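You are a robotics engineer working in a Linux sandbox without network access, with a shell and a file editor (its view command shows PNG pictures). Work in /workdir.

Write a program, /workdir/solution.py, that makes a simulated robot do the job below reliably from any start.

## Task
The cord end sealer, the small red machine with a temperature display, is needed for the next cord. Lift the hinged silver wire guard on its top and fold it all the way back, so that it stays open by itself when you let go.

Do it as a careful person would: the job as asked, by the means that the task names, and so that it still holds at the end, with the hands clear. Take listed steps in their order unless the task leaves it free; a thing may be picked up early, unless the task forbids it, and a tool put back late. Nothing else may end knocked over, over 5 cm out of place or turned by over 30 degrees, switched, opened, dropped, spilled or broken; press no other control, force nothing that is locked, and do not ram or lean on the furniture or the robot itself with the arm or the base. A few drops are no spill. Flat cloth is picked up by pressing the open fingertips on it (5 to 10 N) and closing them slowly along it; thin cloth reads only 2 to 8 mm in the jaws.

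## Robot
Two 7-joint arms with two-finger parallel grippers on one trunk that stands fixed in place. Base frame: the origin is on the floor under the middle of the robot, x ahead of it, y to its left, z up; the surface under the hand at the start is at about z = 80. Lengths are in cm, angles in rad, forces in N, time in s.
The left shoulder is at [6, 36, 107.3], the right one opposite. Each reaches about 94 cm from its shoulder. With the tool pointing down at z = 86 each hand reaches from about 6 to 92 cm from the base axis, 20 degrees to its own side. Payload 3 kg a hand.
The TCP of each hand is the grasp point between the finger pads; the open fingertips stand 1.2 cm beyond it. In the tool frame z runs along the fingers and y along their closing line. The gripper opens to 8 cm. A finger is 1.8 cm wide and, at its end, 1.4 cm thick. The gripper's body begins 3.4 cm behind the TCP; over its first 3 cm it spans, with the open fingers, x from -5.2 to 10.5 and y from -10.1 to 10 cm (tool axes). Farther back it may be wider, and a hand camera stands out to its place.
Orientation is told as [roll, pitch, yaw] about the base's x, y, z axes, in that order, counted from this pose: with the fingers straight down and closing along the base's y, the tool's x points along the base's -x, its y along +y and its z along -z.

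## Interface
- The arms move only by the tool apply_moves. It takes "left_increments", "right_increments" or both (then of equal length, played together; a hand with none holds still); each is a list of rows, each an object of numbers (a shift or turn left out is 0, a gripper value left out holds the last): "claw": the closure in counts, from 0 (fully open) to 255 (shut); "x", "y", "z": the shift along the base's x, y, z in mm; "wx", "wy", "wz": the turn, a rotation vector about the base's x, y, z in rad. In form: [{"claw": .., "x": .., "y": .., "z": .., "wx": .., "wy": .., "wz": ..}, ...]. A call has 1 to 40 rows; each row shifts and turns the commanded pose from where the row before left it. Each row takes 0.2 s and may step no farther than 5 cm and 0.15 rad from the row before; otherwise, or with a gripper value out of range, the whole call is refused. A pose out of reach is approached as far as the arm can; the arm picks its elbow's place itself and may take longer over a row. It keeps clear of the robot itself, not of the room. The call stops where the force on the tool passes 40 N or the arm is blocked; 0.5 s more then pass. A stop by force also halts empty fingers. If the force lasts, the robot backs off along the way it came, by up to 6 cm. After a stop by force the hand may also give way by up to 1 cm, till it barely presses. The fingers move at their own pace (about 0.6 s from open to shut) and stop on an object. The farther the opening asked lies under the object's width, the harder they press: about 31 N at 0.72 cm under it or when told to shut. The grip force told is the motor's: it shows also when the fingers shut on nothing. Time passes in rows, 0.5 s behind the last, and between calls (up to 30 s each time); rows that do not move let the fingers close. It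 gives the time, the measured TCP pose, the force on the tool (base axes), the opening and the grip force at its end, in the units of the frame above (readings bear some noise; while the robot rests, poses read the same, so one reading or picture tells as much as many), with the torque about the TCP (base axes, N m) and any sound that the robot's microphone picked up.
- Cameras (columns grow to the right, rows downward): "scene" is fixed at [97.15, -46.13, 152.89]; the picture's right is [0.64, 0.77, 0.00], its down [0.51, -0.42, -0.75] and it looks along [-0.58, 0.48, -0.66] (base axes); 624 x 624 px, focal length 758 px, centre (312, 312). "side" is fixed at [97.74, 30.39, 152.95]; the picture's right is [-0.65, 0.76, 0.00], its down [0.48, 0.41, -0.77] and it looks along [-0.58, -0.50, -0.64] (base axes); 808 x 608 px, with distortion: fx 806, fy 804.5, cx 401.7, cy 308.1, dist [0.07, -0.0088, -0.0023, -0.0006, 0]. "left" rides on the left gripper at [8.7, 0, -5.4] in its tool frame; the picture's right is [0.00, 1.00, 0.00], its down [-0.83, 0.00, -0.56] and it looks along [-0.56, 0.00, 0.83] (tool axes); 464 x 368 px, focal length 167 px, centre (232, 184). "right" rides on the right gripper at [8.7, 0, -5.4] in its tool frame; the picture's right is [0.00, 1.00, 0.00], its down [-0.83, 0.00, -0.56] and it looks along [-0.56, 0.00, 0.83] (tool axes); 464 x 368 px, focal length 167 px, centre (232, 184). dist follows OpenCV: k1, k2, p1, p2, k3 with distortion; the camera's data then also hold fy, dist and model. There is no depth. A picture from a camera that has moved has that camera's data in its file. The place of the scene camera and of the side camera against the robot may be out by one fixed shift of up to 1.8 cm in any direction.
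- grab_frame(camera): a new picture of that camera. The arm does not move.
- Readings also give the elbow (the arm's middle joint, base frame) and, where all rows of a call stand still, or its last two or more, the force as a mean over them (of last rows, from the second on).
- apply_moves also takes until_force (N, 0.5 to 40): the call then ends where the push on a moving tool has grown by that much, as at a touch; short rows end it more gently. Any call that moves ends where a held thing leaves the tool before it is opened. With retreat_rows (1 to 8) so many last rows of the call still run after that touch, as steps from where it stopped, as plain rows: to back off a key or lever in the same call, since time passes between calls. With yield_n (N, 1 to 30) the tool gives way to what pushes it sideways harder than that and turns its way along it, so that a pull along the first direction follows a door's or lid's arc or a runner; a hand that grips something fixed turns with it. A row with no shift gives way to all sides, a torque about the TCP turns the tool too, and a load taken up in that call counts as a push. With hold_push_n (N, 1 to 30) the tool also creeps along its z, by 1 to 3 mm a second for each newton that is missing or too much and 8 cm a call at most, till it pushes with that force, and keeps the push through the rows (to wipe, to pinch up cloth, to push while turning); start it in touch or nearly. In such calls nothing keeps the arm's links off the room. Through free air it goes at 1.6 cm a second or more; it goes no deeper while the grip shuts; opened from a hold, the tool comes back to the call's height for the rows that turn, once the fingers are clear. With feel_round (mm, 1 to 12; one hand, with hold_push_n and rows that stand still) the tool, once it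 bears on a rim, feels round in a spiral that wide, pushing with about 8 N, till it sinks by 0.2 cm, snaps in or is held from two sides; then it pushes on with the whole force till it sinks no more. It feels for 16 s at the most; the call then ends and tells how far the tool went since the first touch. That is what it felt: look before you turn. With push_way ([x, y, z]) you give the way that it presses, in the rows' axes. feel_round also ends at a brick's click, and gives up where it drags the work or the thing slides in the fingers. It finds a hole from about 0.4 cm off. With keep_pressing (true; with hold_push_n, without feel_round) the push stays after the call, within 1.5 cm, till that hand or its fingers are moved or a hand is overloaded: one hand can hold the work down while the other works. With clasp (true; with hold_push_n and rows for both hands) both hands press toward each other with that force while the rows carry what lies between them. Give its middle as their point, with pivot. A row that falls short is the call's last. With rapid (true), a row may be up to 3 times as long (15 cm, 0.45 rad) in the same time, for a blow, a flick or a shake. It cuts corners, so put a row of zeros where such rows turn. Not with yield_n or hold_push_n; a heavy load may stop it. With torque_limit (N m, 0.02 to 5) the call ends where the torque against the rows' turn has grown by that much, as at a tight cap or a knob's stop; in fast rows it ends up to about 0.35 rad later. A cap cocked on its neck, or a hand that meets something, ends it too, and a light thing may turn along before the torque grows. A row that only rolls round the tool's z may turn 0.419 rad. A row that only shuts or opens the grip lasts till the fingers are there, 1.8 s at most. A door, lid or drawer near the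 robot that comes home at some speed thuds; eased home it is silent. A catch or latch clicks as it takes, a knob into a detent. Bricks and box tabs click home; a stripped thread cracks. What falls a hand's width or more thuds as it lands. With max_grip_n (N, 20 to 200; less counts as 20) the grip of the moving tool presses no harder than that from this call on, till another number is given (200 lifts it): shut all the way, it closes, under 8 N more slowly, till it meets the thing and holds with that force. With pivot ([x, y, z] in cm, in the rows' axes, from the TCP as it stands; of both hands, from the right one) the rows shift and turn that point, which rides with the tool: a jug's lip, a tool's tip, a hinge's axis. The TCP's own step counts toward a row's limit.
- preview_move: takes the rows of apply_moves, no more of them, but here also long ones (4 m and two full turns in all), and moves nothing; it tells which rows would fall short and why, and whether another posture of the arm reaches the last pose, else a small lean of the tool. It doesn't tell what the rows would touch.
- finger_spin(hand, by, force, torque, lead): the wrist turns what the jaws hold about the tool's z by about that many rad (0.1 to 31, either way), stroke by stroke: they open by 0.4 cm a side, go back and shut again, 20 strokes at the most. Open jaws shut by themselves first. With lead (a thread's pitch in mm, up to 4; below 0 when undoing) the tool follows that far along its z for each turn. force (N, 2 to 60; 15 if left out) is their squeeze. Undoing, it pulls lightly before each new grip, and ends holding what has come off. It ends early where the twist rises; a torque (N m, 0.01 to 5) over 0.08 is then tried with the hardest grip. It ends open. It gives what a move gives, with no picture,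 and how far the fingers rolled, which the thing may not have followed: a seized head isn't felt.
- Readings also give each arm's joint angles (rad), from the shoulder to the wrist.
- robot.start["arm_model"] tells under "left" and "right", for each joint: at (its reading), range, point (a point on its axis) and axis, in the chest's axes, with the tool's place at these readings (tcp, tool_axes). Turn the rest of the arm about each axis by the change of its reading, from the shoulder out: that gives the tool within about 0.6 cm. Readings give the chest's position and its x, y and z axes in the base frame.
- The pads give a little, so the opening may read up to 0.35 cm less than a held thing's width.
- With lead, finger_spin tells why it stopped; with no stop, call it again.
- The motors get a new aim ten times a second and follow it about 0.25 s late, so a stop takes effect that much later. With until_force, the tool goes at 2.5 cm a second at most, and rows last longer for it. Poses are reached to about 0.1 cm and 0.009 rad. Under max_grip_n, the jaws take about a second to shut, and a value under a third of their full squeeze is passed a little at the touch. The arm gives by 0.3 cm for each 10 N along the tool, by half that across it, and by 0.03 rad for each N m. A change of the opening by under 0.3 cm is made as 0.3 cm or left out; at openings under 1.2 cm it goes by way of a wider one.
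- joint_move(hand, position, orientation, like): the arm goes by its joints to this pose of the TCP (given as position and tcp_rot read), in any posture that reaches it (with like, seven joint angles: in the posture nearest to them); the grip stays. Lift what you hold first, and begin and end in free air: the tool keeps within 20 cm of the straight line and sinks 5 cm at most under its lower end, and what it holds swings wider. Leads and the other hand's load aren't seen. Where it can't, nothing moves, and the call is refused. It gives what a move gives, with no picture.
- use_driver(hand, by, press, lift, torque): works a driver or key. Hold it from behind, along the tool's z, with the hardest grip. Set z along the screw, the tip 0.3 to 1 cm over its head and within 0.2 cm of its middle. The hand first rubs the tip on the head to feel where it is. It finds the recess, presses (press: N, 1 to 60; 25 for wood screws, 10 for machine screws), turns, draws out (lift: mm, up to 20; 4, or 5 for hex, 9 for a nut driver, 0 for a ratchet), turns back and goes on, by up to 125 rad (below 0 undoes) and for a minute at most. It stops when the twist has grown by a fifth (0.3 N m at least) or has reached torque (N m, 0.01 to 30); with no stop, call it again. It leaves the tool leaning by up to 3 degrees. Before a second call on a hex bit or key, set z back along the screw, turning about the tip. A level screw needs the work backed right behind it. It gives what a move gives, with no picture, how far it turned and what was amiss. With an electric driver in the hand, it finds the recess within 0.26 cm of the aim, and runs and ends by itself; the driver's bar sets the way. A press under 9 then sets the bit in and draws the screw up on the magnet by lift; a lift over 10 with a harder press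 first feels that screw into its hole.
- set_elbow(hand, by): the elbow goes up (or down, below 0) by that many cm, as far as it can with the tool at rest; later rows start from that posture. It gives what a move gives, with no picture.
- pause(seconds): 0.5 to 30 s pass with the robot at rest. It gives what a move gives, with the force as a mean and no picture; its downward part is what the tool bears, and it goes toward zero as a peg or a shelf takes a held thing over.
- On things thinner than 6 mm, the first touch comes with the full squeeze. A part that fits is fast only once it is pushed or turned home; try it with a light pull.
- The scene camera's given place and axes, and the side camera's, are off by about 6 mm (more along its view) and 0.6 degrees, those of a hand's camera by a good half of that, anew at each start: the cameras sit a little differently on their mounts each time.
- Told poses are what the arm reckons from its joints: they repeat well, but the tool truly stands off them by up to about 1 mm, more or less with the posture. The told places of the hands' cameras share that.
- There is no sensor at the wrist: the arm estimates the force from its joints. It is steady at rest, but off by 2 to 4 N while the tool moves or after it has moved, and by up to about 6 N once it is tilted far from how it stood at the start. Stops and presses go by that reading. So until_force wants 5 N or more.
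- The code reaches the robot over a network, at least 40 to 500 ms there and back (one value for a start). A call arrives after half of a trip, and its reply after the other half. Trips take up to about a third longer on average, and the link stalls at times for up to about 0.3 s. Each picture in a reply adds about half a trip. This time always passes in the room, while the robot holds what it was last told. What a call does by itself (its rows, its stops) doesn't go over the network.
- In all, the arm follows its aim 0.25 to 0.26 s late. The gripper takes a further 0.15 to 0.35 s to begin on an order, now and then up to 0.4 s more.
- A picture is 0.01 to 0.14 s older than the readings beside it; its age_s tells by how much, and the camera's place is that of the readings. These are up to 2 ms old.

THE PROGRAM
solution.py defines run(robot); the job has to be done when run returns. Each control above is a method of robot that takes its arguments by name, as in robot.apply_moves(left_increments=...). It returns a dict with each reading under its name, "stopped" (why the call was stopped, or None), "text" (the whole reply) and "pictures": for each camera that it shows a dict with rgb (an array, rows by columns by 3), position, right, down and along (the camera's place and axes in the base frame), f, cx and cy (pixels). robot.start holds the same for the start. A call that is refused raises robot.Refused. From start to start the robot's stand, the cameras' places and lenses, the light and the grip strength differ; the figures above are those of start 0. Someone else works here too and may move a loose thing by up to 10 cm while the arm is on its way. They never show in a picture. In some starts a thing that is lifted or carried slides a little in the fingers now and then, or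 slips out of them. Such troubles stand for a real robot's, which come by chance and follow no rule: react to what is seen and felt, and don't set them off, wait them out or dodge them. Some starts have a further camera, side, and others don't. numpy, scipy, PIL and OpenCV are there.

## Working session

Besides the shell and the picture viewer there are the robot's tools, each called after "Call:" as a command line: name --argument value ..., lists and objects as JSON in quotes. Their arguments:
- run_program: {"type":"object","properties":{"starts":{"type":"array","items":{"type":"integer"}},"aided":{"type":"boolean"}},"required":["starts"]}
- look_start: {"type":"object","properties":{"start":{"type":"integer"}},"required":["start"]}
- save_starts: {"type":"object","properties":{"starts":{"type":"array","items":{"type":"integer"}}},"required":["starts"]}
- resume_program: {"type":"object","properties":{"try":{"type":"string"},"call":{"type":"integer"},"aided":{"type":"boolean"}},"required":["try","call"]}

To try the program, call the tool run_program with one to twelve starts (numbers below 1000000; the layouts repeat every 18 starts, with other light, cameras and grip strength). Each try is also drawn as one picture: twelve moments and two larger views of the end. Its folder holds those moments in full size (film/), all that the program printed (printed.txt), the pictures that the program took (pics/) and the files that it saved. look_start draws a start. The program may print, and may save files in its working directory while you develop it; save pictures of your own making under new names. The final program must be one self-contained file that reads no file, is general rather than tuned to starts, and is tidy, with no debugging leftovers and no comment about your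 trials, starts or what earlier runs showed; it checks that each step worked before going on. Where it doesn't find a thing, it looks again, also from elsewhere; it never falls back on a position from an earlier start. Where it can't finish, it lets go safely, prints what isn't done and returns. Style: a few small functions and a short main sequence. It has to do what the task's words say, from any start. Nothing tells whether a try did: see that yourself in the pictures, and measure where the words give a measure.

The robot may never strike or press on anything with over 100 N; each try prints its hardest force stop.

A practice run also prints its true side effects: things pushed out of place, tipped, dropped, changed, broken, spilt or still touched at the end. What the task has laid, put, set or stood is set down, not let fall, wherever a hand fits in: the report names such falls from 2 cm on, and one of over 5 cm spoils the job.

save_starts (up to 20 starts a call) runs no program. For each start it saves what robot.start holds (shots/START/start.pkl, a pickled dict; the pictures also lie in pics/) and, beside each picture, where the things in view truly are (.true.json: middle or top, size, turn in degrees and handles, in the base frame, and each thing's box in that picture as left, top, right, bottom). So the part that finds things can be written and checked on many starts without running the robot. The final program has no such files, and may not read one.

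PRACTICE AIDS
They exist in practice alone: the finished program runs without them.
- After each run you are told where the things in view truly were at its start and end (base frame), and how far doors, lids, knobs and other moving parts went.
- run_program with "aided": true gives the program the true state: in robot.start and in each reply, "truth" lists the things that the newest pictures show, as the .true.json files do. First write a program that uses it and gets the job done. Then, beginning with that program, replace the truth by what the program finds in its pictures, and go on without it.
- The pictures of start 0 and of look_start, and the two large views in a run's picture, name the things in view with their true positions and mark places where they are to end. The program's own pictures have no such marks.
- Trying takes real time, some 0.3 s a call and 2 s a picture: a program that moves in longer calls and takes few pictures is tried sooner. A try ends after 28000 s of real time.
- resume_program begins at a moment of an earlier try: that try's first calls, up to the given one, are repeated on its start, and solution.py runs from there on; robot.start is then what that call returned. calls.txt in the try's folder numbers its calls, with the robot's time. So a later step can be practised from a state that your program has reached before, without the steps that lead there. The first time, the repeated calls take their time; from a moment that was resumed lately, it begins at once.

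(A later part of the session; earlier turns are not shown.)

Call:
run_program --starts '[1027,1033,48213,771904,305557,912340,66021,150998,424243,587116,839475,270069]'

```text
start 1027: the program ran to its end; ended at 52 s after 29 calls; force stops 0; side effects: none; picture: runs/012_start1027/film.png
truly, at the start (base frame, cm): sealer's wire guard middle [64.8, -2.5, 88.2], turned to -0.0 degrees (shut 0.0, open 105.0); press lever middle [68.0, -30.5, 107.0], turned to -0.0 degrees (shut 0.0, open 72.0); press ram middle [64.5, -27.0, 93.0], slid to 0.0 (shut -0.1, open 2.4); scale's gram and metre key middle [56.3, 15.9, 83.8], slid to -0.0 (shut 0.0, open 0.4); scale's ZERO key middle [56.3, 18.7, 83.8], slid to -0.0 (shut 0.0, open 0.4); scale's ON key middle [56.3, 21.5, 83.8], slid to -0.0 (shut 0.0, open 0.4); scale pan middle [67.9, 22.5, 84.1], slid to -0.0 (shut -0.2, open 0.8); cord scale middle [64.5, 22.5, 81.5], turned -90.0 degrees; sealer's switch middle [58.2, -5.4, 85.8], slid to 0.0 (shut 0.0, open 1.6); pliers middle [54.2, -31.6, 80.8], turned -87.0 degrees; jig's thumb screw middle [85.5, 14.6, 85.8], turned to 0.0 degrees (shut 0.0, open 90.0); winder's crank middle [65.0, -50.2, 88.6], turned to -0.0 degrees (shut 0.0, open 360.0); jig's sliding post middle [85.6, 15.5, 82.9], slid to 0.0 (shut 0.0, open 8.0); bracelet jig middle [85.5, 19.5, 83.1], turned -90.0 degrees; counter's reset key middle [56.7, -51.5, 84.2], slid to -0.0 (shut 0.0, open 0.4); red and white cord length middle [88.0, -14.5, 80.2]
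truly, at the end (base frame, cm): sealer's wire guard middle [75.5, -2.5, 91.8], turned to 105.0 degrees (shut 0.0, open 105.0); sealer's switch middle [58.2, -5.4, 85.8], slid to 0.0 (shut 0.0, open 1.6); scale's ON key middle [56.3, 21.5, 83.8], slid to -0.0 (shut 0.0, open 0.4); scale's gram and metre key middle [56.3, 15.9, 83.8], slid to -0.0 (shut 0.0, open 0.4); scale's ZERO key middle [56.3, 18.7, 83.8], slid to -0.0 (shut 0.0, open 0.4); press ram middle [64.5, -27.0, 93.0], slid to 0.0 (shut -0.1, open 2.4); press lever middle [68.0, -30.5, 107.0], turned to -0.0 degrees (shut 0.0, open 72.0); cord scale middle [64.5, 22.5, 81.5], turned -90.0 degrees; scale pan middle [67.9, 22.5, 84.1], slid to -0.0 (shut -0.2, open 0.8); pliers middle [54.2, -31.6, 80.8], turned -87.0 degrees
truly, parts that move: sealer's wire guard turns from 0 (shut) to 105 (open) degrees: -0 at the start, -0 to 105 on the way, 105 at the end; press lever turns from 0 (shut) to 72 (open) degrees: -0 at the start, -0 to -0 on the way, -0 at the end; press ram slides from -1 (shut) to 24 (open) mm: 0 at the start, 0 to 0 on the way, 0 at the end; scale's gram and metre key slides from 0 (shut) to 4 (open) mm: -0 at the start, -0 to -0 on the way, -0 at the end; scale's ZERO key slides from 0 (shut) to 4 (open) mm: -0 at the start, -0 to -0 on the way, -0 at the end; scale's ON key slides from 0 (shut) to 4 (open) mm: -0 at the start, -0 to -0 on the way, -0 at the end; scale pan slides from -2 (shut) to 8 (open) mm: -0 at the start, -0 to -0 on the way, -0 at the end; sealer's switch slides from 0 (shut) to 16 (open) mm: 0 at the start, 0 to 0 on the way, 0 at the end
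The guard is folded all the way back and stays open.

start 1033: the program ran to its end; ended at 54 s after 30 calls; force stops 0; side effects: none; picture: runs/012_start1033/film.png
truly, at the start (base frame, cm): sealer's wire guard middle [74.8, 2.5, 88.2], turned to -0.0 degrees (shut 0.0, open 105.0); press lever middle [78.0, -25.5, 107.0], turned to -0.0 degrees (shut 0.0, open 72.0); press ram middle [74.5, -22.0, 93.0], slid to 0.0 (shut -0.1, open 2.4); pliers middle [64.2, -26.6, 80.8], turned -87.0 degrees; scale's ON key middle [66.3, 26.5, 83.8], slid to -0.0 (shut 0.0, open 0.4); scale's ZERO key middle [66.3, 23.7, 83.8], slid to -0.0 (shut 0.0, open 0.4); scale's gram and metre key middle [66.3, 20.9, 83.8], slid to -0.0 (shut 0.0, open 0.4); scale pan middle [77.9, 27.5, 84.1], slid to -0.0 (shut -0.2, open 0.8); cord scale middle [74.5, 27.5, 81.5], turned -90.0 degrees; sealer's switch middle [68.2, -0.4, 85.8], slid to 0.0 (shut 0.0, open 1.6); counter's reset key middle [66.7, -46.5, 84.2], slid to -0.0 (shut 0.0, open 0.4); winder's crank middle [75.0, -45.2, 88.6], turned to -0.0 degrees (shut 0.0, open 360.0)
truly, at the end (base frame, cm): sealer's wire guard middle [85.5, 2.5, 91.8], turned to 105.0 degrees (shut 0.0, open 105.0); sealer's switch middle [68.2, -0.4, 85.8], slid to 0.0 (shut 0.0, open 1.6); press lever middle [78.0, -25.5, 107.0], turned to -0.0 degrees (shut 0.0, open 72.0); counter's reset key middle [66.7, -46.5, 84.2], slid to -0.0 (shut 0.0, open 0.4); pliers middle [64.2, -26.6, 80.8], turned -87.0 degrees; press ram middle [74.5, -22.0, 93.0], slid to 0.0 (shut -0.1, open 2.4); scale's gram and metre key middle [66.3, 20.9, 83.8], slid to -0.0 (shut 0.0, open 0.4); winder's crank middle [75.0, -45.2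, 88.6], turned to -0.0 degrees (shut 0.0, open 360.0); scale's ZERO key middle [66.3, 23.7, 83.8], slid to -0.0 (shut 0.0, open 0.4); scale's ON key middle [66.3, 26.5, 83.8], slid to -0.0 (shut 0.0, open 0.4)
truly, parts that move: sealer's wire guard turns from 0 (shut) to 105 (open) degrees: -0 at the start, -0 to 105 on the way, 105 at the end; press lever turns from 0 (shut) to 72 (open) degrees: -0 at the start, -0 to -0 on the way, -0 at the end; press ram slides from -1 (shut) to 24 (open) mm: 0 at the start, 0 to 0 on the way, 0 at the end; scale's ON key slides from 0 (shut) to 4 (open) mm: -0 at the start, -0 to -0 on the way, -0 at the end; scale's ZERO key slides from 0 (shut) to 4 (open) mm: -0 at the start, -0 to -0 on the way, -0 at the end; scale's gram and metre key slides from 0 (shut) to 4 (open) mm: -0 at the start, -0 to -0 on the way, -0 at the end; scale pan slides from -2 (shut) to 8 (open) mm: -0 at the start, -0 to -0 on the way, -0 at the end; sealer's switch slides from 0 (shut) to 16 (open) mm: 0 at the start, 0 to 0 on the way, 0 at the end
The guard is folded all the way back and stays open.

start 48213: the program ran to its end; ended at 51 s after 29 calls; force stops 0; side effects: none; picture: runs/012_start48213/film.png
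truly, at the start (base frame, cm): sealer's wire guard middle [64.8, -2.5, 88.2], turned to -0.0 degrees (shut 0.0, open 105.0); press lever middle [68.0, -30.5, 107.0], turned to -0.0 degrees (shut 0.0, open 72.0); scale's gram and metre key middle [56.3, 15.9, 83.8], slid to -0.0 (shut 0.0, open 0.4); scale's ZERO key middle [56.3, 18.7, 83.8], slid to -0.0 (shut 0.0, open 0.4); scale's ON key middle [56.3, 21.5, 83.8], slid to -0.0 (shut 0.0, open 0.4); press ram middle [64.5, -27.0, 93.0], slid to 0.0 (shut -0.1, open 2.4); scale pan middle [67.9, 22.5, 84.1], slid to -0.0 (shut -0.2, open 0.8); cord scale middle [64.5, 22.5, 81.5], turned -90.0 degrees; sealer's switch middle [58.2, -5.4, 85.8], slid to 0.0 (shut 0.0, open 1.6); pliers middle [54.2, -31.6, 80.8], turned -87.0 degrees; winder's crank middle [65.0, -50.2, 88.6], turned to -0.0 degrees (shut 0.0, open 360.0); counter's reset key middle [56.7, -51.5, 84.2], slid to -0.0 (shut 0.0, open 0.4); jig's thumb screw middle [85.5, 14.6, 85.8], turned to 0.0 degrees (shut 0.0, open 90.0)
truly, at the end (base frame, cm): sealer's wire guard middle [75.5, -2.5, 91.8], turned to 105.0 degrees (shut 0.0, open 105.0); sealer's switch middle [58.2, -5.4, 85.8], slid to 0.0 (shut 0.0, open 1.6); scale's gram and metre key middle [56.3, 15.9, 83.8], slid to -0.0 (shut 0.0, open 0.4); scale's ON key middle [56.3, 21.5, 83.8], slid to -0.0 (shut 0.0, open 0.4); scale's ZERO key middle [56.3, 18.7, 83.8], slid to -0.0 (shut 0.0, open 0.4); press ram middle [64.5, -27.0, 93.0], slid to 0.0 (shut -0.1, open 2.4); press lever middle [68.0, -30.5, 107.0], turned to -0.0 degrees (shut 0.0, open 72.0); scale pan middle [67.9, 22.5, 84.1], slid to -0.0 (shut -0.2, open 0.8); cord scale middle [64.5, 22.5, 81.5], turned -90.0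 degrees; pliers middle [54.2, -31.6, 80.8], turned -87.0 degrees
truly, parts that move: sealer's wire guard turns from 0 (shut) to 105 (open) degrees: -0 at the start, -0 to 105 on the way, 105 at the end; press lever turns from 0 (shut) to 72 (open) degrees: -0 at the start, -0 to -0 on the way, -0 at the end; scale's gram and metre key slides from 0 (shut) to 4 (open) mm: -0 at the start, -0 to -0 on the way, -0 at the end; scale's ZERO key slides from 0 (shut) to 4 (open) mm: -0 at the start, -0 to -0 on the way, -0 at the end; scale's ON key slides from 0 (shut) to 4 (open) mm: -0 at the start, -0 to -0 on the way, -0 at the end; press ram slides from -1 (shut) to 24 (open) mm: 0 at the start, 0 to 0 on the way, 0 at the end; scale pan slides from -2 (shut) to 8 (open) mm: -0 at the start, -0 to -0 on the way, -0 at the end; sealer's switch slides from 0 (shut) to 16 (open) mm: 0 at the start, 0 to 0 on the way, 0 at the end
The guard is folded all the way back and stays open.

start 771904: the program ran to its end; ended at 53 s after 29 calls; force stops 0; side effects: none; picture: runs/012_start771904/film.png
truly, at the start (base frame, cm): sealer's wire guard middle [69.8, -2.5, 88.2], turned to -0.0 degrees (shut 0.0, open 105.0); press lever middle [73.0, -30.5, 107.0], turned to -0.0 degrees (shut 0.0, open 72.0); press ram middle [69.5, -27.0, 93.0], slid to 0.0 (shut -0.1, open 2.4); sealer's switch middle [63.2, -5.4, 85.8], slid to 0.0 (shut 0.0, open 1.6); scale's ON key middle [61.3, 21.5, 83.8], slid to -0.0 (shut 0.0, open 0.4); scale's ZERO key middle [61.3, 18.7, 83.8], slid to -0.0 (shut 0.0, open 0.4); pliers middle [59.2, -31.6, 80.8], turned -87.0 degrees; scale's gram and metre key middle [61.3, 15.9, 83.8], slid to -0.0 (shut 0.0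, open 0.4); scale pan middle [72.9, 22.5, 84.1], slid to -0.0 (shut -0.2, open 0.8); winder's crank middle [70.0, -50.2, 88.6], turned to -0.0 degrees (shut 0.0, open 360.0); cord scale middle [69.5, 22.5, 81.5], turned -90.0 degrees; counter's reset key middle [61.7, -51.5, 84.2], slid to -0.0 (shut 0.0, open 0.4)
truly, at the end (base frame, cm): sealer's wire guard middle [80.5, -2.5, 91.8], turned to 105.0 degrees (shut 0.0, open 105.0); sealer's switch middle [63.2, -5.4, 85.8], slid to 0.0 (shut 0.0, open 1.6); scale's gram and metre key middle [61.3, 15.9, 83.8], slid to -0.0 (shut 0.0, open 0.4); scale's ZERO key middle [61.3, 18.7, 83.8], slid to -0.0 (shut 0.0, open 0.4); press ram middle [69.5, -27.0, 93.0], slid to 0.0 (shut -0.1, open 2.4); scale's ON key middle [61.3, 21.5, 83.8], slid to -0.0 (shut 0.0, open 0.4); press lever middle [73.0, -30.5, 107.0], turned to -0.0 degrees (shut 0.0, open 72.0); pliers middle [59.2, -31.6, 80.8], turned -87.0 degrees
truly, parts that move: sealer's wire guard turns from 0 (shut) to 105 (open) degrees: -0 at the start, -0 to 105 on the way, 105 at the end; press lever turns from 0 (shut) to 72 (open) degrees: -0 at the start, -0 to -0 on the way, -0 at the end; press ram slides from -1 (shut) to 24 (open) mm: 0 at the start, 0 to 0 on the way, 0 at the end; sealer's switch slides from 0 (shut) to 16 (open) mm: 0 at the start, 0 to 0 on the way, 0 at the end; scale's ON key slides from 0 (shut) to 4 (open) mm: -0 at the start, -0 to -0 on the way, -0 at the end; scale's ZERO key slides from 0 (shut) to 4 (open) mm: -0 at the start, -0 to -0 on the way, -0 at the end; scale's gram and metre key slides from 0 (shut) to 4 (open) mm: -0 at the start, -0 to -0 on the way, -0 at the end; scale pan slides from -2 (shut) to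 8 (open) mm: -0 at the start, -0 to -0 on the way, -0 at the end
The guard is folded all the way back and stays open.

start 305557: the program ran to its end; ended at 52 s after 30 calls; force stops 0; side effects: none; picture: runs/012_start305557/film.png
truly, at the start (base frame, cm): sealer's wire guard middle [74.8, 2.5, 88.2], turned to -0.0 degrees (shut 0.0, open 105.0); press lever middle [78.0, -25.5, 107.0], turned to -0.0 degrees (shut 0.0, open 72.0); press ram middle [74.5, -22.0, 93.0], slid to 0.0 (shut -0.1, open 2.4); pliers middle [64.2, -26.6, 80.8], turned -87.0 degrees; scale's gram and metre key middle [66.3, 20.9, 83.8], slid to -0.0 (shut 0.0, open 0.4); scale's ZERO key middle [66.3, 23.7, 83.8], slid to -0.0 (shut 0.0, open 0.4); scale's ON key middle [66.3, 26.5, 83.8], slid to -0.0 (shut 0.0, open 0.4); winder's crank middle [75.0, -45.2, 88.6], turned to -0.0 degrees (shut 0.0, open 360.0); counter's reset key middle [66.7, -46.5, 84.2], slid to -0.0 (shut 0.0, open 0.4); sealer's switch middle [68.2, -0.4, 85.8], slid to 0.0 (shut 0.0, open 1.6)
truly, at the end (base frame, cm): sealer's wire guard middle [85.5, 2.5, 91.8], turned to 105.0 degrees (shut 0.0, open 105.0); sealer's switch middle [68.2, -0.4, 85.8], slid to 0.0 (shut 0.0, open 1.6); press lever middle [78.0, -25.5, 107.0], turned to -0.0 degrees (shut 0.0, open 72.0); scale's gram and metre key middle [66.3, 20.9, 83.8], slid to -0.0 (shut 0.0, open 0.4); scale's ZERO key middle [66.3, 23.7, 83.8], slid to -0.0 (shut 0.0, open 0.4); press ram middle [74.5, -22.0, 93.0], slid to 0.0 (shut -0.1, open 2.4); scale's ON key middle [66.3, 26.5, 83.8], slid to -0.0 (shut 0.0, open 0.4); counter's reset key middle [66.7, -46.5, 84.2], slid to -0.0 (shut 0.0, open 0.4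); pliers middle [64.2, -26.6, 80.8], turned -87.0 degrees; winder's crank middle [75.0, -45.2, 88.6], turned to -0.0 degrees (shut 0.0, open 360.0)
truly, parts that move: sealer's wire guard turns from 0 (shut) to 105 (open) degrees: -0 at the start, -0 to 105 on the way, 105 at the end; press lever turns from 0 (shut) to 72 (open) degrees: -0 at the start, -0 to -0 on the way, -0 at the end; press ram slides from -1 (shut) to 24 (open) mm: 0 at the start, 0 to 0 on the way, 0 at the end; scale's gram and metre key slides from 0 (shut) to 4 (open) mm: -0 at the start, -0 to -0 on the way, -0 at the end; scale's ZERO key slides from 0 (shut) to 4 (open) mm: -0 at the start, -0 to -0 on the way, -0 at the end; scale's ON key slides from 0 (shut) to 4 (open) mm: -0 at the start, -0 to -0 on the way, -0 at the end; winder's crank turns from 0 (shut) to 360 (open) degrees: -0 at the start, -0 to -0 on the way, -0 at the end; counter's reset key slides from 0 (shut) to 4 (open) mm: -0 at the start, -0 to -0 on the way, -0 at the end
The guard is folded all the way back and stays open.

start 912340: the program ran to its end; ended at 58 s after 29 calls; force stops 0; side effects: none; picture: runs/012_start912340/film.png
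truly, at the start (base frame, cm): sealer's wire guard middle [69.8, -2.5, 88.2], turned to -0.0 degrees (shut 0.0, open 105.0); press lever middle [73.0, -30.5, 107.0], turned to -0.0 degrees (shut 0.0, open 72.0); press ram middle [69.5, -27.0, 93.0], slid to 0.0 (shut -0.1, open 2.4); winder's crank middle [70.0, -50.2, 88.6], turned to -0.0 degrees (shut 0.0, open 360.0); pliers middle [59.2, -31.6, 80.8], turned -87.0 degrees; scale's ON key middle [61.3, 21.5, 83.8], slid to -0.0 (shut 0.0, open 0.4); scale's ZERO key middle [61.3, 18.7, 83.8], slid to -0.0 (shut 0.0, open 0.4); counter's reset key middle [61.7, -51.5, 84.2], slid to -0.0 (shut 0.0, open 0.4); scale's gram and metre key middle [61.3, 15.9, 83.8], slid to -0.0 (shut 0.0, open 0.4); scale pan middle [72.9, 22.5, 84.1], slid to -0.0 (shut -0.2, open 0.8); cord scale middle [69.5, 22.5, 81.5], turned -90.0 degrees; sealer's switch middle [63.2, -5.4, 85.8], slid to 0.0 (shut 0.0, open 1.6); jig's thumb screw middle [90.5, 14.6, 85.8], turned to 0.0 degrees (shut 0.0, open 90.0); jig's sliding post middle [90.6, 15.5, 82.9], slid to 0.0 (shut 0.0, open 8.0); bracelet jig middle [90.5, 19.5, 83.1], turned -90.0 degrees
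truly, at the end (base frame, cm): sealer's wire guard middle [80.5, -2.5, 91.8], turned to 105.0 degrees (shut 0.0, open 105.0); sealer's switch middle [63.2, -5.4, 85.8], slid to 0.0 (shut 0.0, open 1.6); scale's gram and metre key middle [61.3, 15.9, 83.8], slid to -0.0 (shut 0.0, open 0.4); scale's ZERO key middle [61.3, 18.7, 83.8], slid to -0.0 (shut 0.0, open 0.4); scale's ON key middle [61.3, 21.5, 83.8], slid to -0.0 (shut 0.0, open 0.4); press ram middle [69.5, -27.0, 93.0], slid to 0.0 (shut -0.1, open 2.4); press lever middle [73.0, -30.5, 107.0], turned to -0.0 degrees (shut 0.0, open 72.0); pliers middle [59.2, -31.6, 80.8], turned -87.0 degrees; cord scale middle [69.5, 22.5, 81.5], turned -90.0 degrees; scale pan middle [72.9, 22.5, 84.1], slid to -0.0 (shut -0.2, open 0.8)
truly, parts that move: sealer's wire guard turns from 0 (shut) to 105 (open) degrees: -0 at the start, -0 to 105 on the way, 105 at the end; press lever turns from 0 (shut) to 72 (open) degrees: -0 at the start, -0 to -0 on the way, -0 at the end; press ram slides from -1 (shut) to 24 (open) mm: 0 at the start, 0 to 0 on the way, 0 at the end; winder's crank turns from 0 (shut) to 360 (open) degrees: -0 at the start, -0 to -0 on the way, -0 at the end; scale's ON key slides from 0 (shut) to 4 (open) mm: -0 at the start, -0 to -0 on the way, -0 at the end; scale's ZERO key slides from 0 (shut) to 4 (open) mm: -0 at the start, -0 to -0 on the way, -0 at the end; counter's reset key slides from 0 (shut) to 4 (open) mm: -0 at the start, -0 to -0 on the way, -0 at the end; scale's gram and metre key slides from 0 (shut) to 4 (open) mm: -0 at the start, -0 to -0 on the way, -0 at the end
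The guard is folded all the way back and stays open.

start 66021: the program ran to its end; ended at 51 s after 29 calls; force stops 0; side effects: none; picture: runs/012_start66021/film.png
truly, at the start (base frame, cm): sealer's wire guard middle [64.8, -2.5, 88.2], turned to -0.0 degrees (shut 0.0, open 105.0); press lever middle [68.0, -30.5, 107.0], turned to -0.0 degrees (shut 0.0, open 72.0); press ram middle [64.5, -27.0, 93.0], slid to 0.0 (shut -0.1, open 2.4); scale's ZERO key middle [56.3, 18.7, 83.8], slid to -0.0 (shut 0.0, open 0.4); scale's ON key middle [56.3, 21.5, 83.8], slid to -0.0 (shut 0.0, open 0.4); scale's gram and metre key middle [56.3, 15.9, 83.8], slid to -0.0 (shut 0.0, open 0.4); scale pan middle [67.9, 22.5, 84.1], slid to -0.0 (shut -0.2, open 0.8); cord scale middle [64.5, 22.5, 81.5], turned -90.0 degrees; pliers middle [54.2, -31.6, 80.8], turned -87.0 degrees; sealer's switch middle [58.2, -5.4, 85.8], slid to 0.0 (shut 0.0, open 1.6); winder's crank middle [65.0, -50.2, 88.6], turned to -0.0 degrees (shut 0.0, open 360.0); jig's thumb screw middle [85.5, 14.6, 85.8], turned to 0.0 degrees (shut 0.0, open 90.0); counter's reset key middle [56.7, -51.5, 84.2], slid to -0.0 (shut 0.0, open 0.4); jig's sliding post middle [85.6, 15.5, 82.9], slid to 0.0 (shut 0.0, open 8.0); bracelet jig middle [85.5, 19.5, 83.1], turned -90.0 degrees
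truly, at the end (base frame, cm): sealer's wire guard middle [75.5, -2.5, 91.8], turned to 105.0 degrees (shut 0.0, open 105.0); sealer's switch middle [58.2, -5.4, 85.8], slid to 0.0 (shut 0.0, open 1.6); scale's gram and metre key middle [56.3, 15.9, 83.8], slid to -0.0 (shut 0.0, open 0.4); press ram middle [64.5, -27.0, 93.0], slid to 0.0 (shut -0.1, open 2.4); scale's ZERO key middle [56.3, 18.7, 83.8], slid to -0.0 (shut 0.0, open 0.4); press lever middle [68.0, -30.5, 107.0], turned to -0.0 degrees (shut 0.0, open 72.0); scale's ON key middle [56.3, 21.5, 83.8], slid to -0.0 (shut 0.0, open 0.4); pliers middle [54.2, -31.6, 80.8], turned -87.0 degrees; scale pan middle [67.9, 22.5, 84.1], slid to -0.0 (shut -0.2, open 0.8); cord scale middle [64.5, 22.5, 81.5], turned -90.0 degrees
truly, parts that move: sealer's wire guard turns from 0 (shut) to 105 (open) degrees: -0 at the start, -0 to 105 on the way, 105 at the end; press lever turns from 0 (shut) to 72 (open) degrees: -0 at the start, -0 to -0 on the way, -0 at the end; press ram slides from -1 (shut) to 24 (open) mm: 0 at the start, 0 to 0 on the way, 0 at the end; scale's ZERO key slides from 0 (shut) to 4 (open) mm: -0 at the start, -0 to -0 on the way, -0 at the end; scale's ON key slides from 0 (shut) to 4 (open) mm: -0 at the start, -0 to -0 on the way, -0 at the end; scale's gram and metre key slides from 0 (shut) to 4 (open) mm: -0 at the start, -0 to -0 on the way, -0 at the end; scale pan slides from -2 (shut) to 8 (open) mm: -0 at the start, -0 to -0 on the way, -0 at the end; sealer's switch slides from 0 (shut) to 16 (open) mm: 0 at the start, 0 to 0 on the way, 0 at the end
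The guard is folded all the way back and stays open.

start 150998: the program ran to its end; ended at 54 s after 30 calls; force stops 0; side effects: none; picture: runs/012_start150998/film.png
truly, at the start (base frame, cm): sealer's wire guard middle [74.8, 2.5, 88.2], turned to -0.0 degrees (shut 0.0, open 105.0); press lever middle [78.0, -25.5, 107.0], turned to -0.0 degrees (shut 0.0, open 72.0); press ram middle [74.5, -22.0, 93.0], slid to 0.0 (shut -0.1, open 2.4); scale's ON key middle [66.3, 26.5, 83.8], slid to -0.0 (shut 0.0, open 0.4); scale's ZERO key middle [66.3, 23.7, 83.8], slid to -0.0 (shut 0.0, open 0.4); scale's gram and metre key middle [66.3, 20.9, 83.8], slid to -0.0 (shut 0.0, open 0.4); scale pan middle [77.9, 27.5, 84.1], slid to -0.0 (shut -0.2, open 0.8); cord scale middle [74.5, 27.5, 81.5], turned -90.0 degrees; pliers middle [64.2, -26.6, 80.8], turned -87.0 degrees; winder's crank middle [75.0, -45.2, 88.6], turned to -0.0 degrees (shut 0.0, open 360.0); counter's reset key middle [66.7, -46.5, 84.2], slid to -0.0 (shut 0.0, open 0.4); sealer's switch middle [68.2, -0.4, 85.8], slid to 0.0 (shut 0.0, open 1.6); jig's thumb screw middle [95.5, 19.6, 85.8], turned to 0.0 degrees (shut 0.0, open 90.0); jig's sliding post middle [95.6, 20.5, 82.9], slid to 0.0 (shut 0.0, open 8.0); bracelet jig middle [95.5, 24.5, 83.1], turned -90.0 degrees
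truly, at the end (base frame, cm): sealer's wire guard middle [85.5, 2.5, 91.8], turned to 105.0 degrees (shut 0.0, open 105.0); sealer's switch middle [68.2, -0.4, 85.8], slid to 0.0 (shut 0.0, open 1.6); press lever middle [78.0, -25.5, 107.0], turned to -0.0 degrees (shut 0.0, open 72.0); scale's gram and metre key middle [66.3, 20.9, 83.8], slid to -0.0 (shut 0.0, open 0.4); press ram middle [74.5, -22.0, 93.0], slid to 0.0 (shut -0.1, open 2.4); scale's ZERO key middle [66.3, 23.7, 83.8], slid to -0.0 (shut 0.0, open 0.4); counter's reset key middle [66.7, -46.5, 84.2], slid to -0.0 (shut 0.0, open 0.4); pliers middle [64.2, -26.6, 80.8], turned -87.0 degrees; scale's ON key middle [66.3, 26.5, 83.8], slid to -0.0 (shut 0.0, open 0.4); winder's crank middle [75.0, -45.2, 88.6], turned to -0.0 degrees (shut 0.0, open 360.0)
truly, parts that move: sealer's wire guard turns from 0 (shut) to 105 (open) degrees: -0 at the start, -0 to 105 on the way, 105 at the end; press lever turns from 0 (shut) to 72 (open) degrees: -0 at the start, -0 to -0 on the way, -0 at the end; press ram slides from -1 (shut) to 24 (open) mm: 0 at the start, 0 to 0 on the way, 0 at the end; scale's ON key slides from 0 (shut) to 4 (open) mm: -0 at the start, -0 to -0 on the way, -0 at the end; scale's ZERO key slides from 0 (shut) to 4 (open) mm: -0 at the start, -0 to -0 on the way, -0 at the end; scale's gram and metre key slides from 0 (shut) to 4 (open) mm: -0 at the start, -0 to -0 on the way, -0 at the end; scale pan slides from -2 (shut) to 8 (open) mm: -0 at the start, -0 to -0 on the way, -0 at the end; winder's crank turns from 0 (shut) to 360 (open) degrees: -0 at the start, -0 to -0 on the way, -0 at the end
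The guard is folded all the way back and stays open.

start 424243: the program ran to its end; ended at 55 s after 29 calls; force stops 0; side effects: none; picture: runs/012_start424243/film.png
truly, at the start (base frame, cm): sealer's wire guard middle [64.8, -2.5, 88.2], turned to -0.0 degrees (shut 0.0, open 105.0); press lever middle [68.0, -30.5, 107.0], turned to -0.0 degrees (shut 0.0, open 72.0); press ram middle [64.5, -27.0, 93.0], slid to 0.0 (shut -0.1, open 2.4); scale pan middle [67.9, 22.5, 84.1], slid to -0.0 (shut -0.2, open 0.8); scale's ZERO key middle [56.3, 18.7, 83.8], slid to -0.0 (shut 0.0, open 0.4); scale's ON key middle [56.3, 21.5, 83.8], slid to -0.0 (shut 0.0, open 0.4); scale's gram and metre key middle [56.3, 15.9, 83.8], slid to -0.0 (shut 0.0, open 0.4); sealer's switch middle [58.2, -5.4, 85.8], slid to 0.0 (shut 0.0, open 1.6); cord scale middle [64.5, 22.5, 81.5], turned -90.0 degrees; jig's thumb screw middle [85.5, 14.6, 85.8], turned to 0.0 degrees (shut 0.0, open 90.0); pliers middle [54.2, -31.6, 80.8], turned -87.0 degrees; jig's sliding post middle [85.6, 15.5, 82.9], slid to 0.0 (shut 0.0, open 8.0); bracelet jig middle [85.5, 19.5, 83.1], turned -90.0 degrees
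truly, at the end (base frame, cm): sealer's wire guard middle [75.5, -2.5, 91.8], turned to 105.0 degrees (shut 0.0, open 105.0); sealer's switch middle [58.2, -5.4, 85.8], slid to 0.0 (shut 0.0, open 1.6); scale's gram and metre key middle [56.3, 15.9, 83.8], slid to -0.0 (shut 0.0, open 0.4); scale's ZERO key middle [56.3, 18.7, 83.8], slid to -0.0 (shut 0.0, open 0.4); press ram middle [64.5, -27.0, 93.0], slid to 0.0 (shut -0.1, open 2.4); press lever middle [68.0, -30.5, 107.0], turned to -0.0 degrees (shut 0.0, open 72.0); scale's ON key middle [56.3, 21.5, 83.8], slid to -0.0 (shut 0.0, open 0.4); pliers middle [54.2, -31.6, 80.8], turned -87.0 degrees; cord scale middle [64.5, 22.5, 81.5], turned -90.0 degrees; scale pan middle [67.9, 22.5, 84.1], slid to -0.0 (shut -0.2, open 0.8)
truly, parts that move: sealer's wire guard turns from 0 (shut) to 105 (open) degrees: -0 at the start, -0 to 105 on the way, 105 at the end; press lever turns from 0 (shut) to 72 (open) degrees: -0 at the start, -0 to -0 on the way, -0 at the end; press ram slides from -1 (shut) to 24 (open) mm: 0 at the start, 0 to 0 on the way, 0 at the end; scale pan slides from -2 (shut) to 8 (open) mm: -0 at the start, -0 to -0 on the way, -0 at the end; scale's ZERO key slides from 0 (shut) to 4 (open) mm: -0 at the start, -0 to -0 on the way, -0 at the end; scale's ON key slides from 0 (shut) to 4 (open) mm: -0 at the start, -0 to -0 on the way, -0 at the end; scale's gram and metre key slides from 0 (shut) to 4 (open) mm: -0 at the start, -0 to -0 on the way, -0 at the end; sealer's switch slides from 0 (shut) to 16 (open) mm: 0 at the start, 0 to 0 on the way, 0 at the end
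The guard is folded all the way back and stays open.

start 587116: the program ran to its end; ended at 52 s after 29 calls; force stops 0; side effects: none; picture: runs/012_start587116/film.png
truly, at the start (base frame, cm): sealer's wire guard middle [69.8, -2.5, 88.2], turned to -0.0 degrees (shut 0.0, open 105.0); press lever middle [73.0, -30.5, 107.0], turned to -0.0 degrees (shut 0.0, open 72.0); press ram middle [69.5, -27.0, 93.0], slid to 0.0 (shut -0.1, open 2.4); scale's ZERO key middle [61.3, 18.7, 83.8], slid to -0.0 (shut 0.0, open 0.4); scale's gram and metre key middle [61.3, 15.9, 83.8], slid to -0.0 (shut 0.0, open 0.4); scale's ON key middle [61.3, 21.5, 83.8], slid to -0.0 (shut 0.0, open 0.4); sealer's switch middle [63.2, -5.4, 85.8], slid to 0.0 (shut 0.0, open 1.6); pliers middle [59.2, -31.6, 80.8], turned -87.0 degrees; scale pan middle [72.9, 22.5, 84.1], slid to -0.0 (shut -0.2, open 0.8); cord scale middle [69.5, 22.5, 81.5], turned -90.0 degrees; winder's crank middle [70.0, -50.2, 88.6], turned to -0.0 degrees (shut 0.0, open 360.0); counter's reset key middle [61.7, -51.5, 84.2], slid to -0.0 (shut 0.0, open 0.4)
truly, at the end (base frame, cm): sealer's wire guard middle [80.5, -2.5, 91.8], turned to 105.0 degrees (shut 0.0, open 105.0); sealer's switch middle [63.2, -5.4, 85.8], slid to 0.0 (shut 0.0, open 1.6); scale's gram and metre key middle [61.3, 15.9, 83.8], slid to -0.0 (shut 0.0, open 0.4); scale's ZERO key middle [61.3, 18.7, 83.8], slid to -0.0 (shut 0.0, open 0.4); scale's ON key middle [61.3, 21.5, 83.8], slid to -0.0 (shut 0.0, open 0.4); press ram middle [69.5, -27.0, 93.0], slid to 0.0 (shut -0.1, open 2.4); press lever middle [73.0, -30.5, 107.0], turned to -0.0 degrees (shut 0.0, open 72.0); pliers middle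 [59.2, -31.6, 80.8], turned -87.0 degrees; cord scale middle [69.5, 22.5, 81.5], turned -90.0 degrees; scale pan middle [72.9, 22.5, 84.1], slid to -0.0 (shut -0.2, open 0.8)
truly, parts that move: sealer's wire guard turns from 0 (shut) to 105 (open) degrees: -0 at the start, -0 to 105 on the way, 105 at the end; press lever turns from 0 (shut) to 72 (open) degrees: -0 at the start, -0 to -0 on the way, -0 at the end; press ram slides from -1 (shut) to 24 (open) mm: 0 at the start, 0 to 0 on the way, 0 at the end; scale's ZERO key slides from 0 (shut) to 4 (open) mm: -0 at the start, -0 to -0 on the way, -0 at the end; scale's gram and metre key slides from 0 (shut) to 4 (open) mm: -0 at the start, -0 to -0 on the way, -0 at the end; scale's ON key slides from 0 (shut) to 4 (open) mm: -0 at the start, -0 to -0 on the way, -0 at the end; sealer's switch slides from 0 (shut) to 16 (open) mm: 0 at the start, 0 to 0 on the way, 0 at the end; scale pan slides from -2 (shut) to 8 (open) mm: -0 at the start, -0 to -0 on the way, -0 at the end
The guard is folded all the way back and stays open.

start 839475: the program ran to its end; ended at 56 s after 29 calls; force stops 0; side effects: none; picture: runs/012_start839475/film.png
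truly, at the start (base frame, cm): sealer's wire guard middle [64.8, -2.5, 88.2], turned to -0.0 degrees (shut 0.0, open 105.0); press lever middle [68.0, -30.5, 107.0], turned to -0.0 degrees (shut 0.0, open 72.0); press ram middle [64.5, -27.0, 93.0], slid to 0.0 (shut -0.1, open 2.4); scale's ON key middle [56.3, 21.5, 83.8], slid to -0.0 (shut 0.0, open 0.4); scale's ZERO key middle [56.3, 18.7, 83.8], slid to -0.0 (shut 0.0, open 0.4); scale pan middle [67.9, 22.5, 84.1], slid to -0.0 (shut -0.2, open 0.8); scale's gram and metre key middle [56.3, 15.9, 83.8], slid to -0.0 (shut 0.0, open 0.4); cord scale middle [64.5, 22.5, 81.5], turned -90.0 degrees; winder's crank middle [65.0, -50.2, 88.6], turned to -0.0 degrees (shut 0.0, open 360.0); jig's thumb screw middle [85.5, 14.6, 85.8], turned to 0.0 degrees (shut 0.0, open 90.0); sealer's switch middle [58.2, -5.4, 85.8], slid to 0.0 (shut 0.0, open 1.6); jig's sliding post middle [85.6, 15.5, 82.9], slid to 0.0 (shut 0.0, open 8.0); pliers middle [54.2, -31.6, 80.8], turned -87.0 degrees; bracelet jig middle [85.5, 19.5, 83.1], turned -90.0 degrees; counter's reset key middle [56.7, -51.5, 84.2], slid to -0.0 (shut 0.0, open 0.4); grey weighing dish middle [84.0, 42.0, 80.9], turned -90.0 degrees
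truly, at the end (base frame, cm): sealer's wire guard middle [75.5, -2.5, 91.8], turned to 105.0 degrees (shut 0.0, open 105.0); sealer's switch middle [58.2, -5.4, 85.8], slid to 0.0 (shut 0.0, open 1.6); scale's ON key middle [56.3, 21.5, 83.8], slid to -0.0 (shut 0.0, open 0.4); scale's ZERO key middle [56.3, 18.7, 83.8], slid to -0.0 (shut 0.0, open 0.4); scale's gram and metre key middle [56.3, 15.9, 83.8], slid to -0.0 (shut 0.0, open 0.4); press ram middle [64.5, -27.0, 93.0], slid to 0.0 (shut -0.1, open 2.4); press lever middle [68.0, -30.5, 107.0], turned to -0.0 degrees (shut 0.0, open 72.0); cord scale middle [64.5, 22.5, 81.5], turned -90.0 degrees; scale pan middle [67.9, 22.5, 84.1], slid to -0.0 (shut -0.2, open 0.8); pliers middle [54.2, -31.6, 80.8], turned -87.0 degrees
truly, parts that move: sealer's wire guard turns from 0 (shut) to 105 (open) degrees: -0 at the start, -0 to 105 on the way, 105 at the end; press lever turns from 0 (shut) to 72 (open) degrees: -0 at the start, -0 to -0 on the way, -0 at the end; press ram slides from -1 (shut) to 24 (open) mm: 0 at the start, 0 to 0 on the way, 0 at the end; scale's ON key slides from 0 (shut) to 4 (open) mm: -0 at the start, -0 to -0 on the way, -0 at the end; scale's ZERO key slides from 0 (shut) to 4 (open) mm: -0 at the start, -0 to -0 on the way, -0 at the end; scale pan slides from -2 (shut) to 8 (open) mm: -0 at the start, -0 to -0 on the way, -0 at the end; scale's gram and metre key slides from 0 (shut) to 4 (open) mm: -0 at the start, -0 to -0 on the way, -0 at the end; winder's crank turns from 0 (shut) to 360 (open) degrees: -0 at the start, -0 to -0 on the way, -0 at the end
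The guard is folded all the way back and stays open.

start 270069: the program ran to its end; ended at 53 s after 29 calls; force stops 0; side effects: none; picture: runs/012_start270069/film.png
truly, at the start (base frame, cm): sealer's wire guard middle [64.8, -2.5, 88.2], turned to -0.0 degrees (shut 0.0, open 105.0); press lever middle [68.0, -30.5, 107.0], turned to -0.0 degrees (shut 0.0, open 72.0); press ram middle [64.5, -27.0, 93.0], slid to 0.0 (shut -0.1, open 2.4); scale's ON key middle [56.3, 21.5, 83.8], slid to -0.0 (shut 0.0, open 0.4); scale's ZERO key middle [56.3, 18.7, 83.8], slid to -0.0 (shut 0.0, open 0.4); scale's gram and metre key middle [56.3, 15.9, 83.8], slid to -0.0 (shut 0.0, open 0.4); scale pan middle [67.9, 22.5, 84.1], slid to -0.0 (shut -0.2, open 0.8); pliers middle [54.2, -31.6, 80.8], turned -87.0 degrees; cord scale middle [64.5, 22.5, 81.5], turned -90.0 degrees; sealer's switch middle [58.2, -5.4, 85.8], slid to 0.0 (shut 0.0, open 1.6); winder's crank middle [65.0, -50.2, 88.6], turned to -0.0 degrees (shut 0.0, open 360.0); counter's reset key middle [56.7, -51.5, 84.2], slid to -0.0 (shut 0.0, open 0.4)
truly, at the end (base frame, cm): sealer's wire guard middle [75.5, -2.5, 91.8], turned to 105.0 degrees (shut 0.0, open 105.0); sealer's switch middle [58.2, -5.4, 85.8], slid to 0.0 (shut 0.0, open 1.6); scale's gram and metre key middle [56.3, 15.9, 83.8], slid to -0.0 (shut 0.0, open 0.4); scale's ON key middle [56.3, 21.5, 83.8], slid to -0.0 (shut 0.0, open 0.4); scale's ZERO key middle [56.3, 18.7, 83.8], slid to -0.0 (shut 0.0, open 0.4); press ram middle [64.5, -27.0, 93.0], slid to 0.0 (shut -0.1, open 2.4); press lever middle [68.0, -30.5, 107.0], turned to -0.0 degrees (shut 0.0, open 72.0); scale pan middle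 [67.9, 22.5, 84.1], slid to -0.0 (shut -0.2, open 0.8); cord scale middle [64.5, 22.5, 81.5], turned -90.0 degrees; pliers middle [54.2, -31.6, 80.8], turned -87.0 degrees
truly, parts that move: sealer's wire guard turns from 0 (shut) to 105 (open) degrees: -0 at the start, -0 to 105 on the way, 105 at the end; press lever turns from 0 (shut) to 72 (open) degrees: -0 at the start, -0 to -0 on the way, -0 at the end; press ram slides from -1 (shut) to 24 (open) mm: 0 at the start, 0 to 0 on the way, 0 at the end; scale's ON key slides from 0 (shut) to 4 (open) mm: -0 at the start, -0 to -0 on the way, -0 at the end; scale's ZERO key slides from 0 (shut) to 4 (open) mm: -0 at the start, -0 to -0 on the way, -0 at the end; scale's gram and metre key slides from 0 (shut) to 4 (open) mm: -0 at the start, -0 to -0 on the way, -0 at the end; scale pan slides from -2 (shut) to 8 (open) mm: -0 at the start, -0 to -0 on the way, -0 at the end; sealer's switch slides from 0 (shut) to 16 (open) mm: 0 at the start, 0 to 0 on the way, 0 at the end
The guard is folded all the way back and stays open.
```

```bash
cd /workdir && cmp solution.py runs/012_start270069/solution.py && echo same; python3 dev/ev3.py 011 012 | tail -1; grep -c "Not done" runs/01[12]_*/printed.txt | grep -v ":0"; sed -n 295,346p solution.py
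```

```text
same
mean [ 0.04  0.03 -0.02  0.05] sd [0.06 0.05 0.07 0.17] max [0.16 0.18 0.2  0.32]
    raise Unfinished("the guard's arc is out of reach")


def fold_back(arm, sealer, angle):
    """Take the handle by its ends, carry it round until the stop is felt, and let go."""
    position, turn = grip_pose(arm, sealer, angle)
    arm.go(position + turn.apply([0, 0, 5.0]), turn)
    if arm.play(line_rows(arm.pose(), (position, turn)), until_force=10):
        arm.play([{"claw": 255}], max_grip_n=20)
        for first, last, step, force in ((angle, NEARLY_OPEN, 5, 15), (NEARLY_OPEN, PAST_STOP, 2, 7)):
            holding = HANDLE_GRIP[0] < arm.read("opening") < HANDLE_GRIP[1]
            if not holding or not arm.play(arc_rows(sealer, first, last, step), until_force=force):
                break
    arm.let_go()


def open_guard(arm, guess):
    """Fold and look, until the guard is seen standing open by itself."""
    sealer, angle = survey(arm, guess)
    for _ in range(TRIES):
        if angle >= NEARLY_OPEN:
            break
        fold_back(arm, sealer, angle)
        sealer, angle = survey(arm, sealer)
    if angle < NEARLY_OPEN:
        raise Unfinished(f"it stands at {angle:.0f} of {OPEN_ANGLE:.0f} degrees")


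def clear_away(arm):
    """Leave the hand open and away from the machine."""
    try:
        if arm.read("opening") < 7:
            arm.let_go()
        arm.stand_by()
    except (Unfinished, arm.robot.Refused) as reason:
        print(f"Not done: drawing the hand back; {reason}")


def run(robot):
    arms = [Arm(robot, "left"), Arm(robot, "right")]
    arm = arms[0]
    try:
        sealer = find_sealer(robot, arms)
        arm, idle = arms if sealer[1] > 0 else arms[::-1]
        idle.stand_by(idle.side * 35)
        arm.stand_by(sealer[1])
        open_guard(arm, sealer)
        print("The guard is folded all the way back and stays open.")
    except (Unfinished, robot.Refused) as reason:
        print(f"Not done: folding the guard back; {reason}")
    clear_away(arm)
```

View /workdir/runs/012_start150998/film.png

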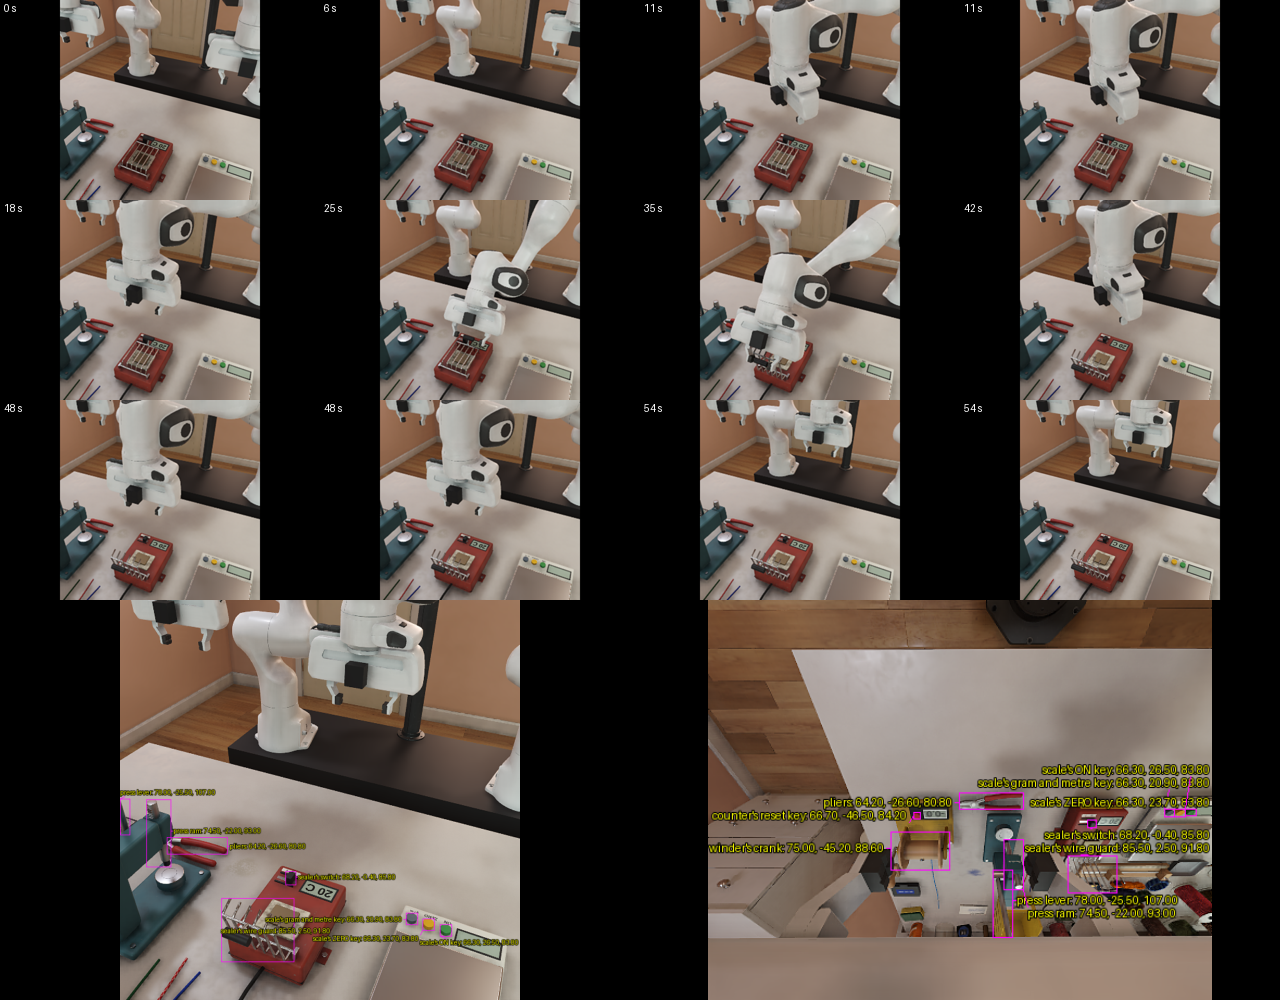

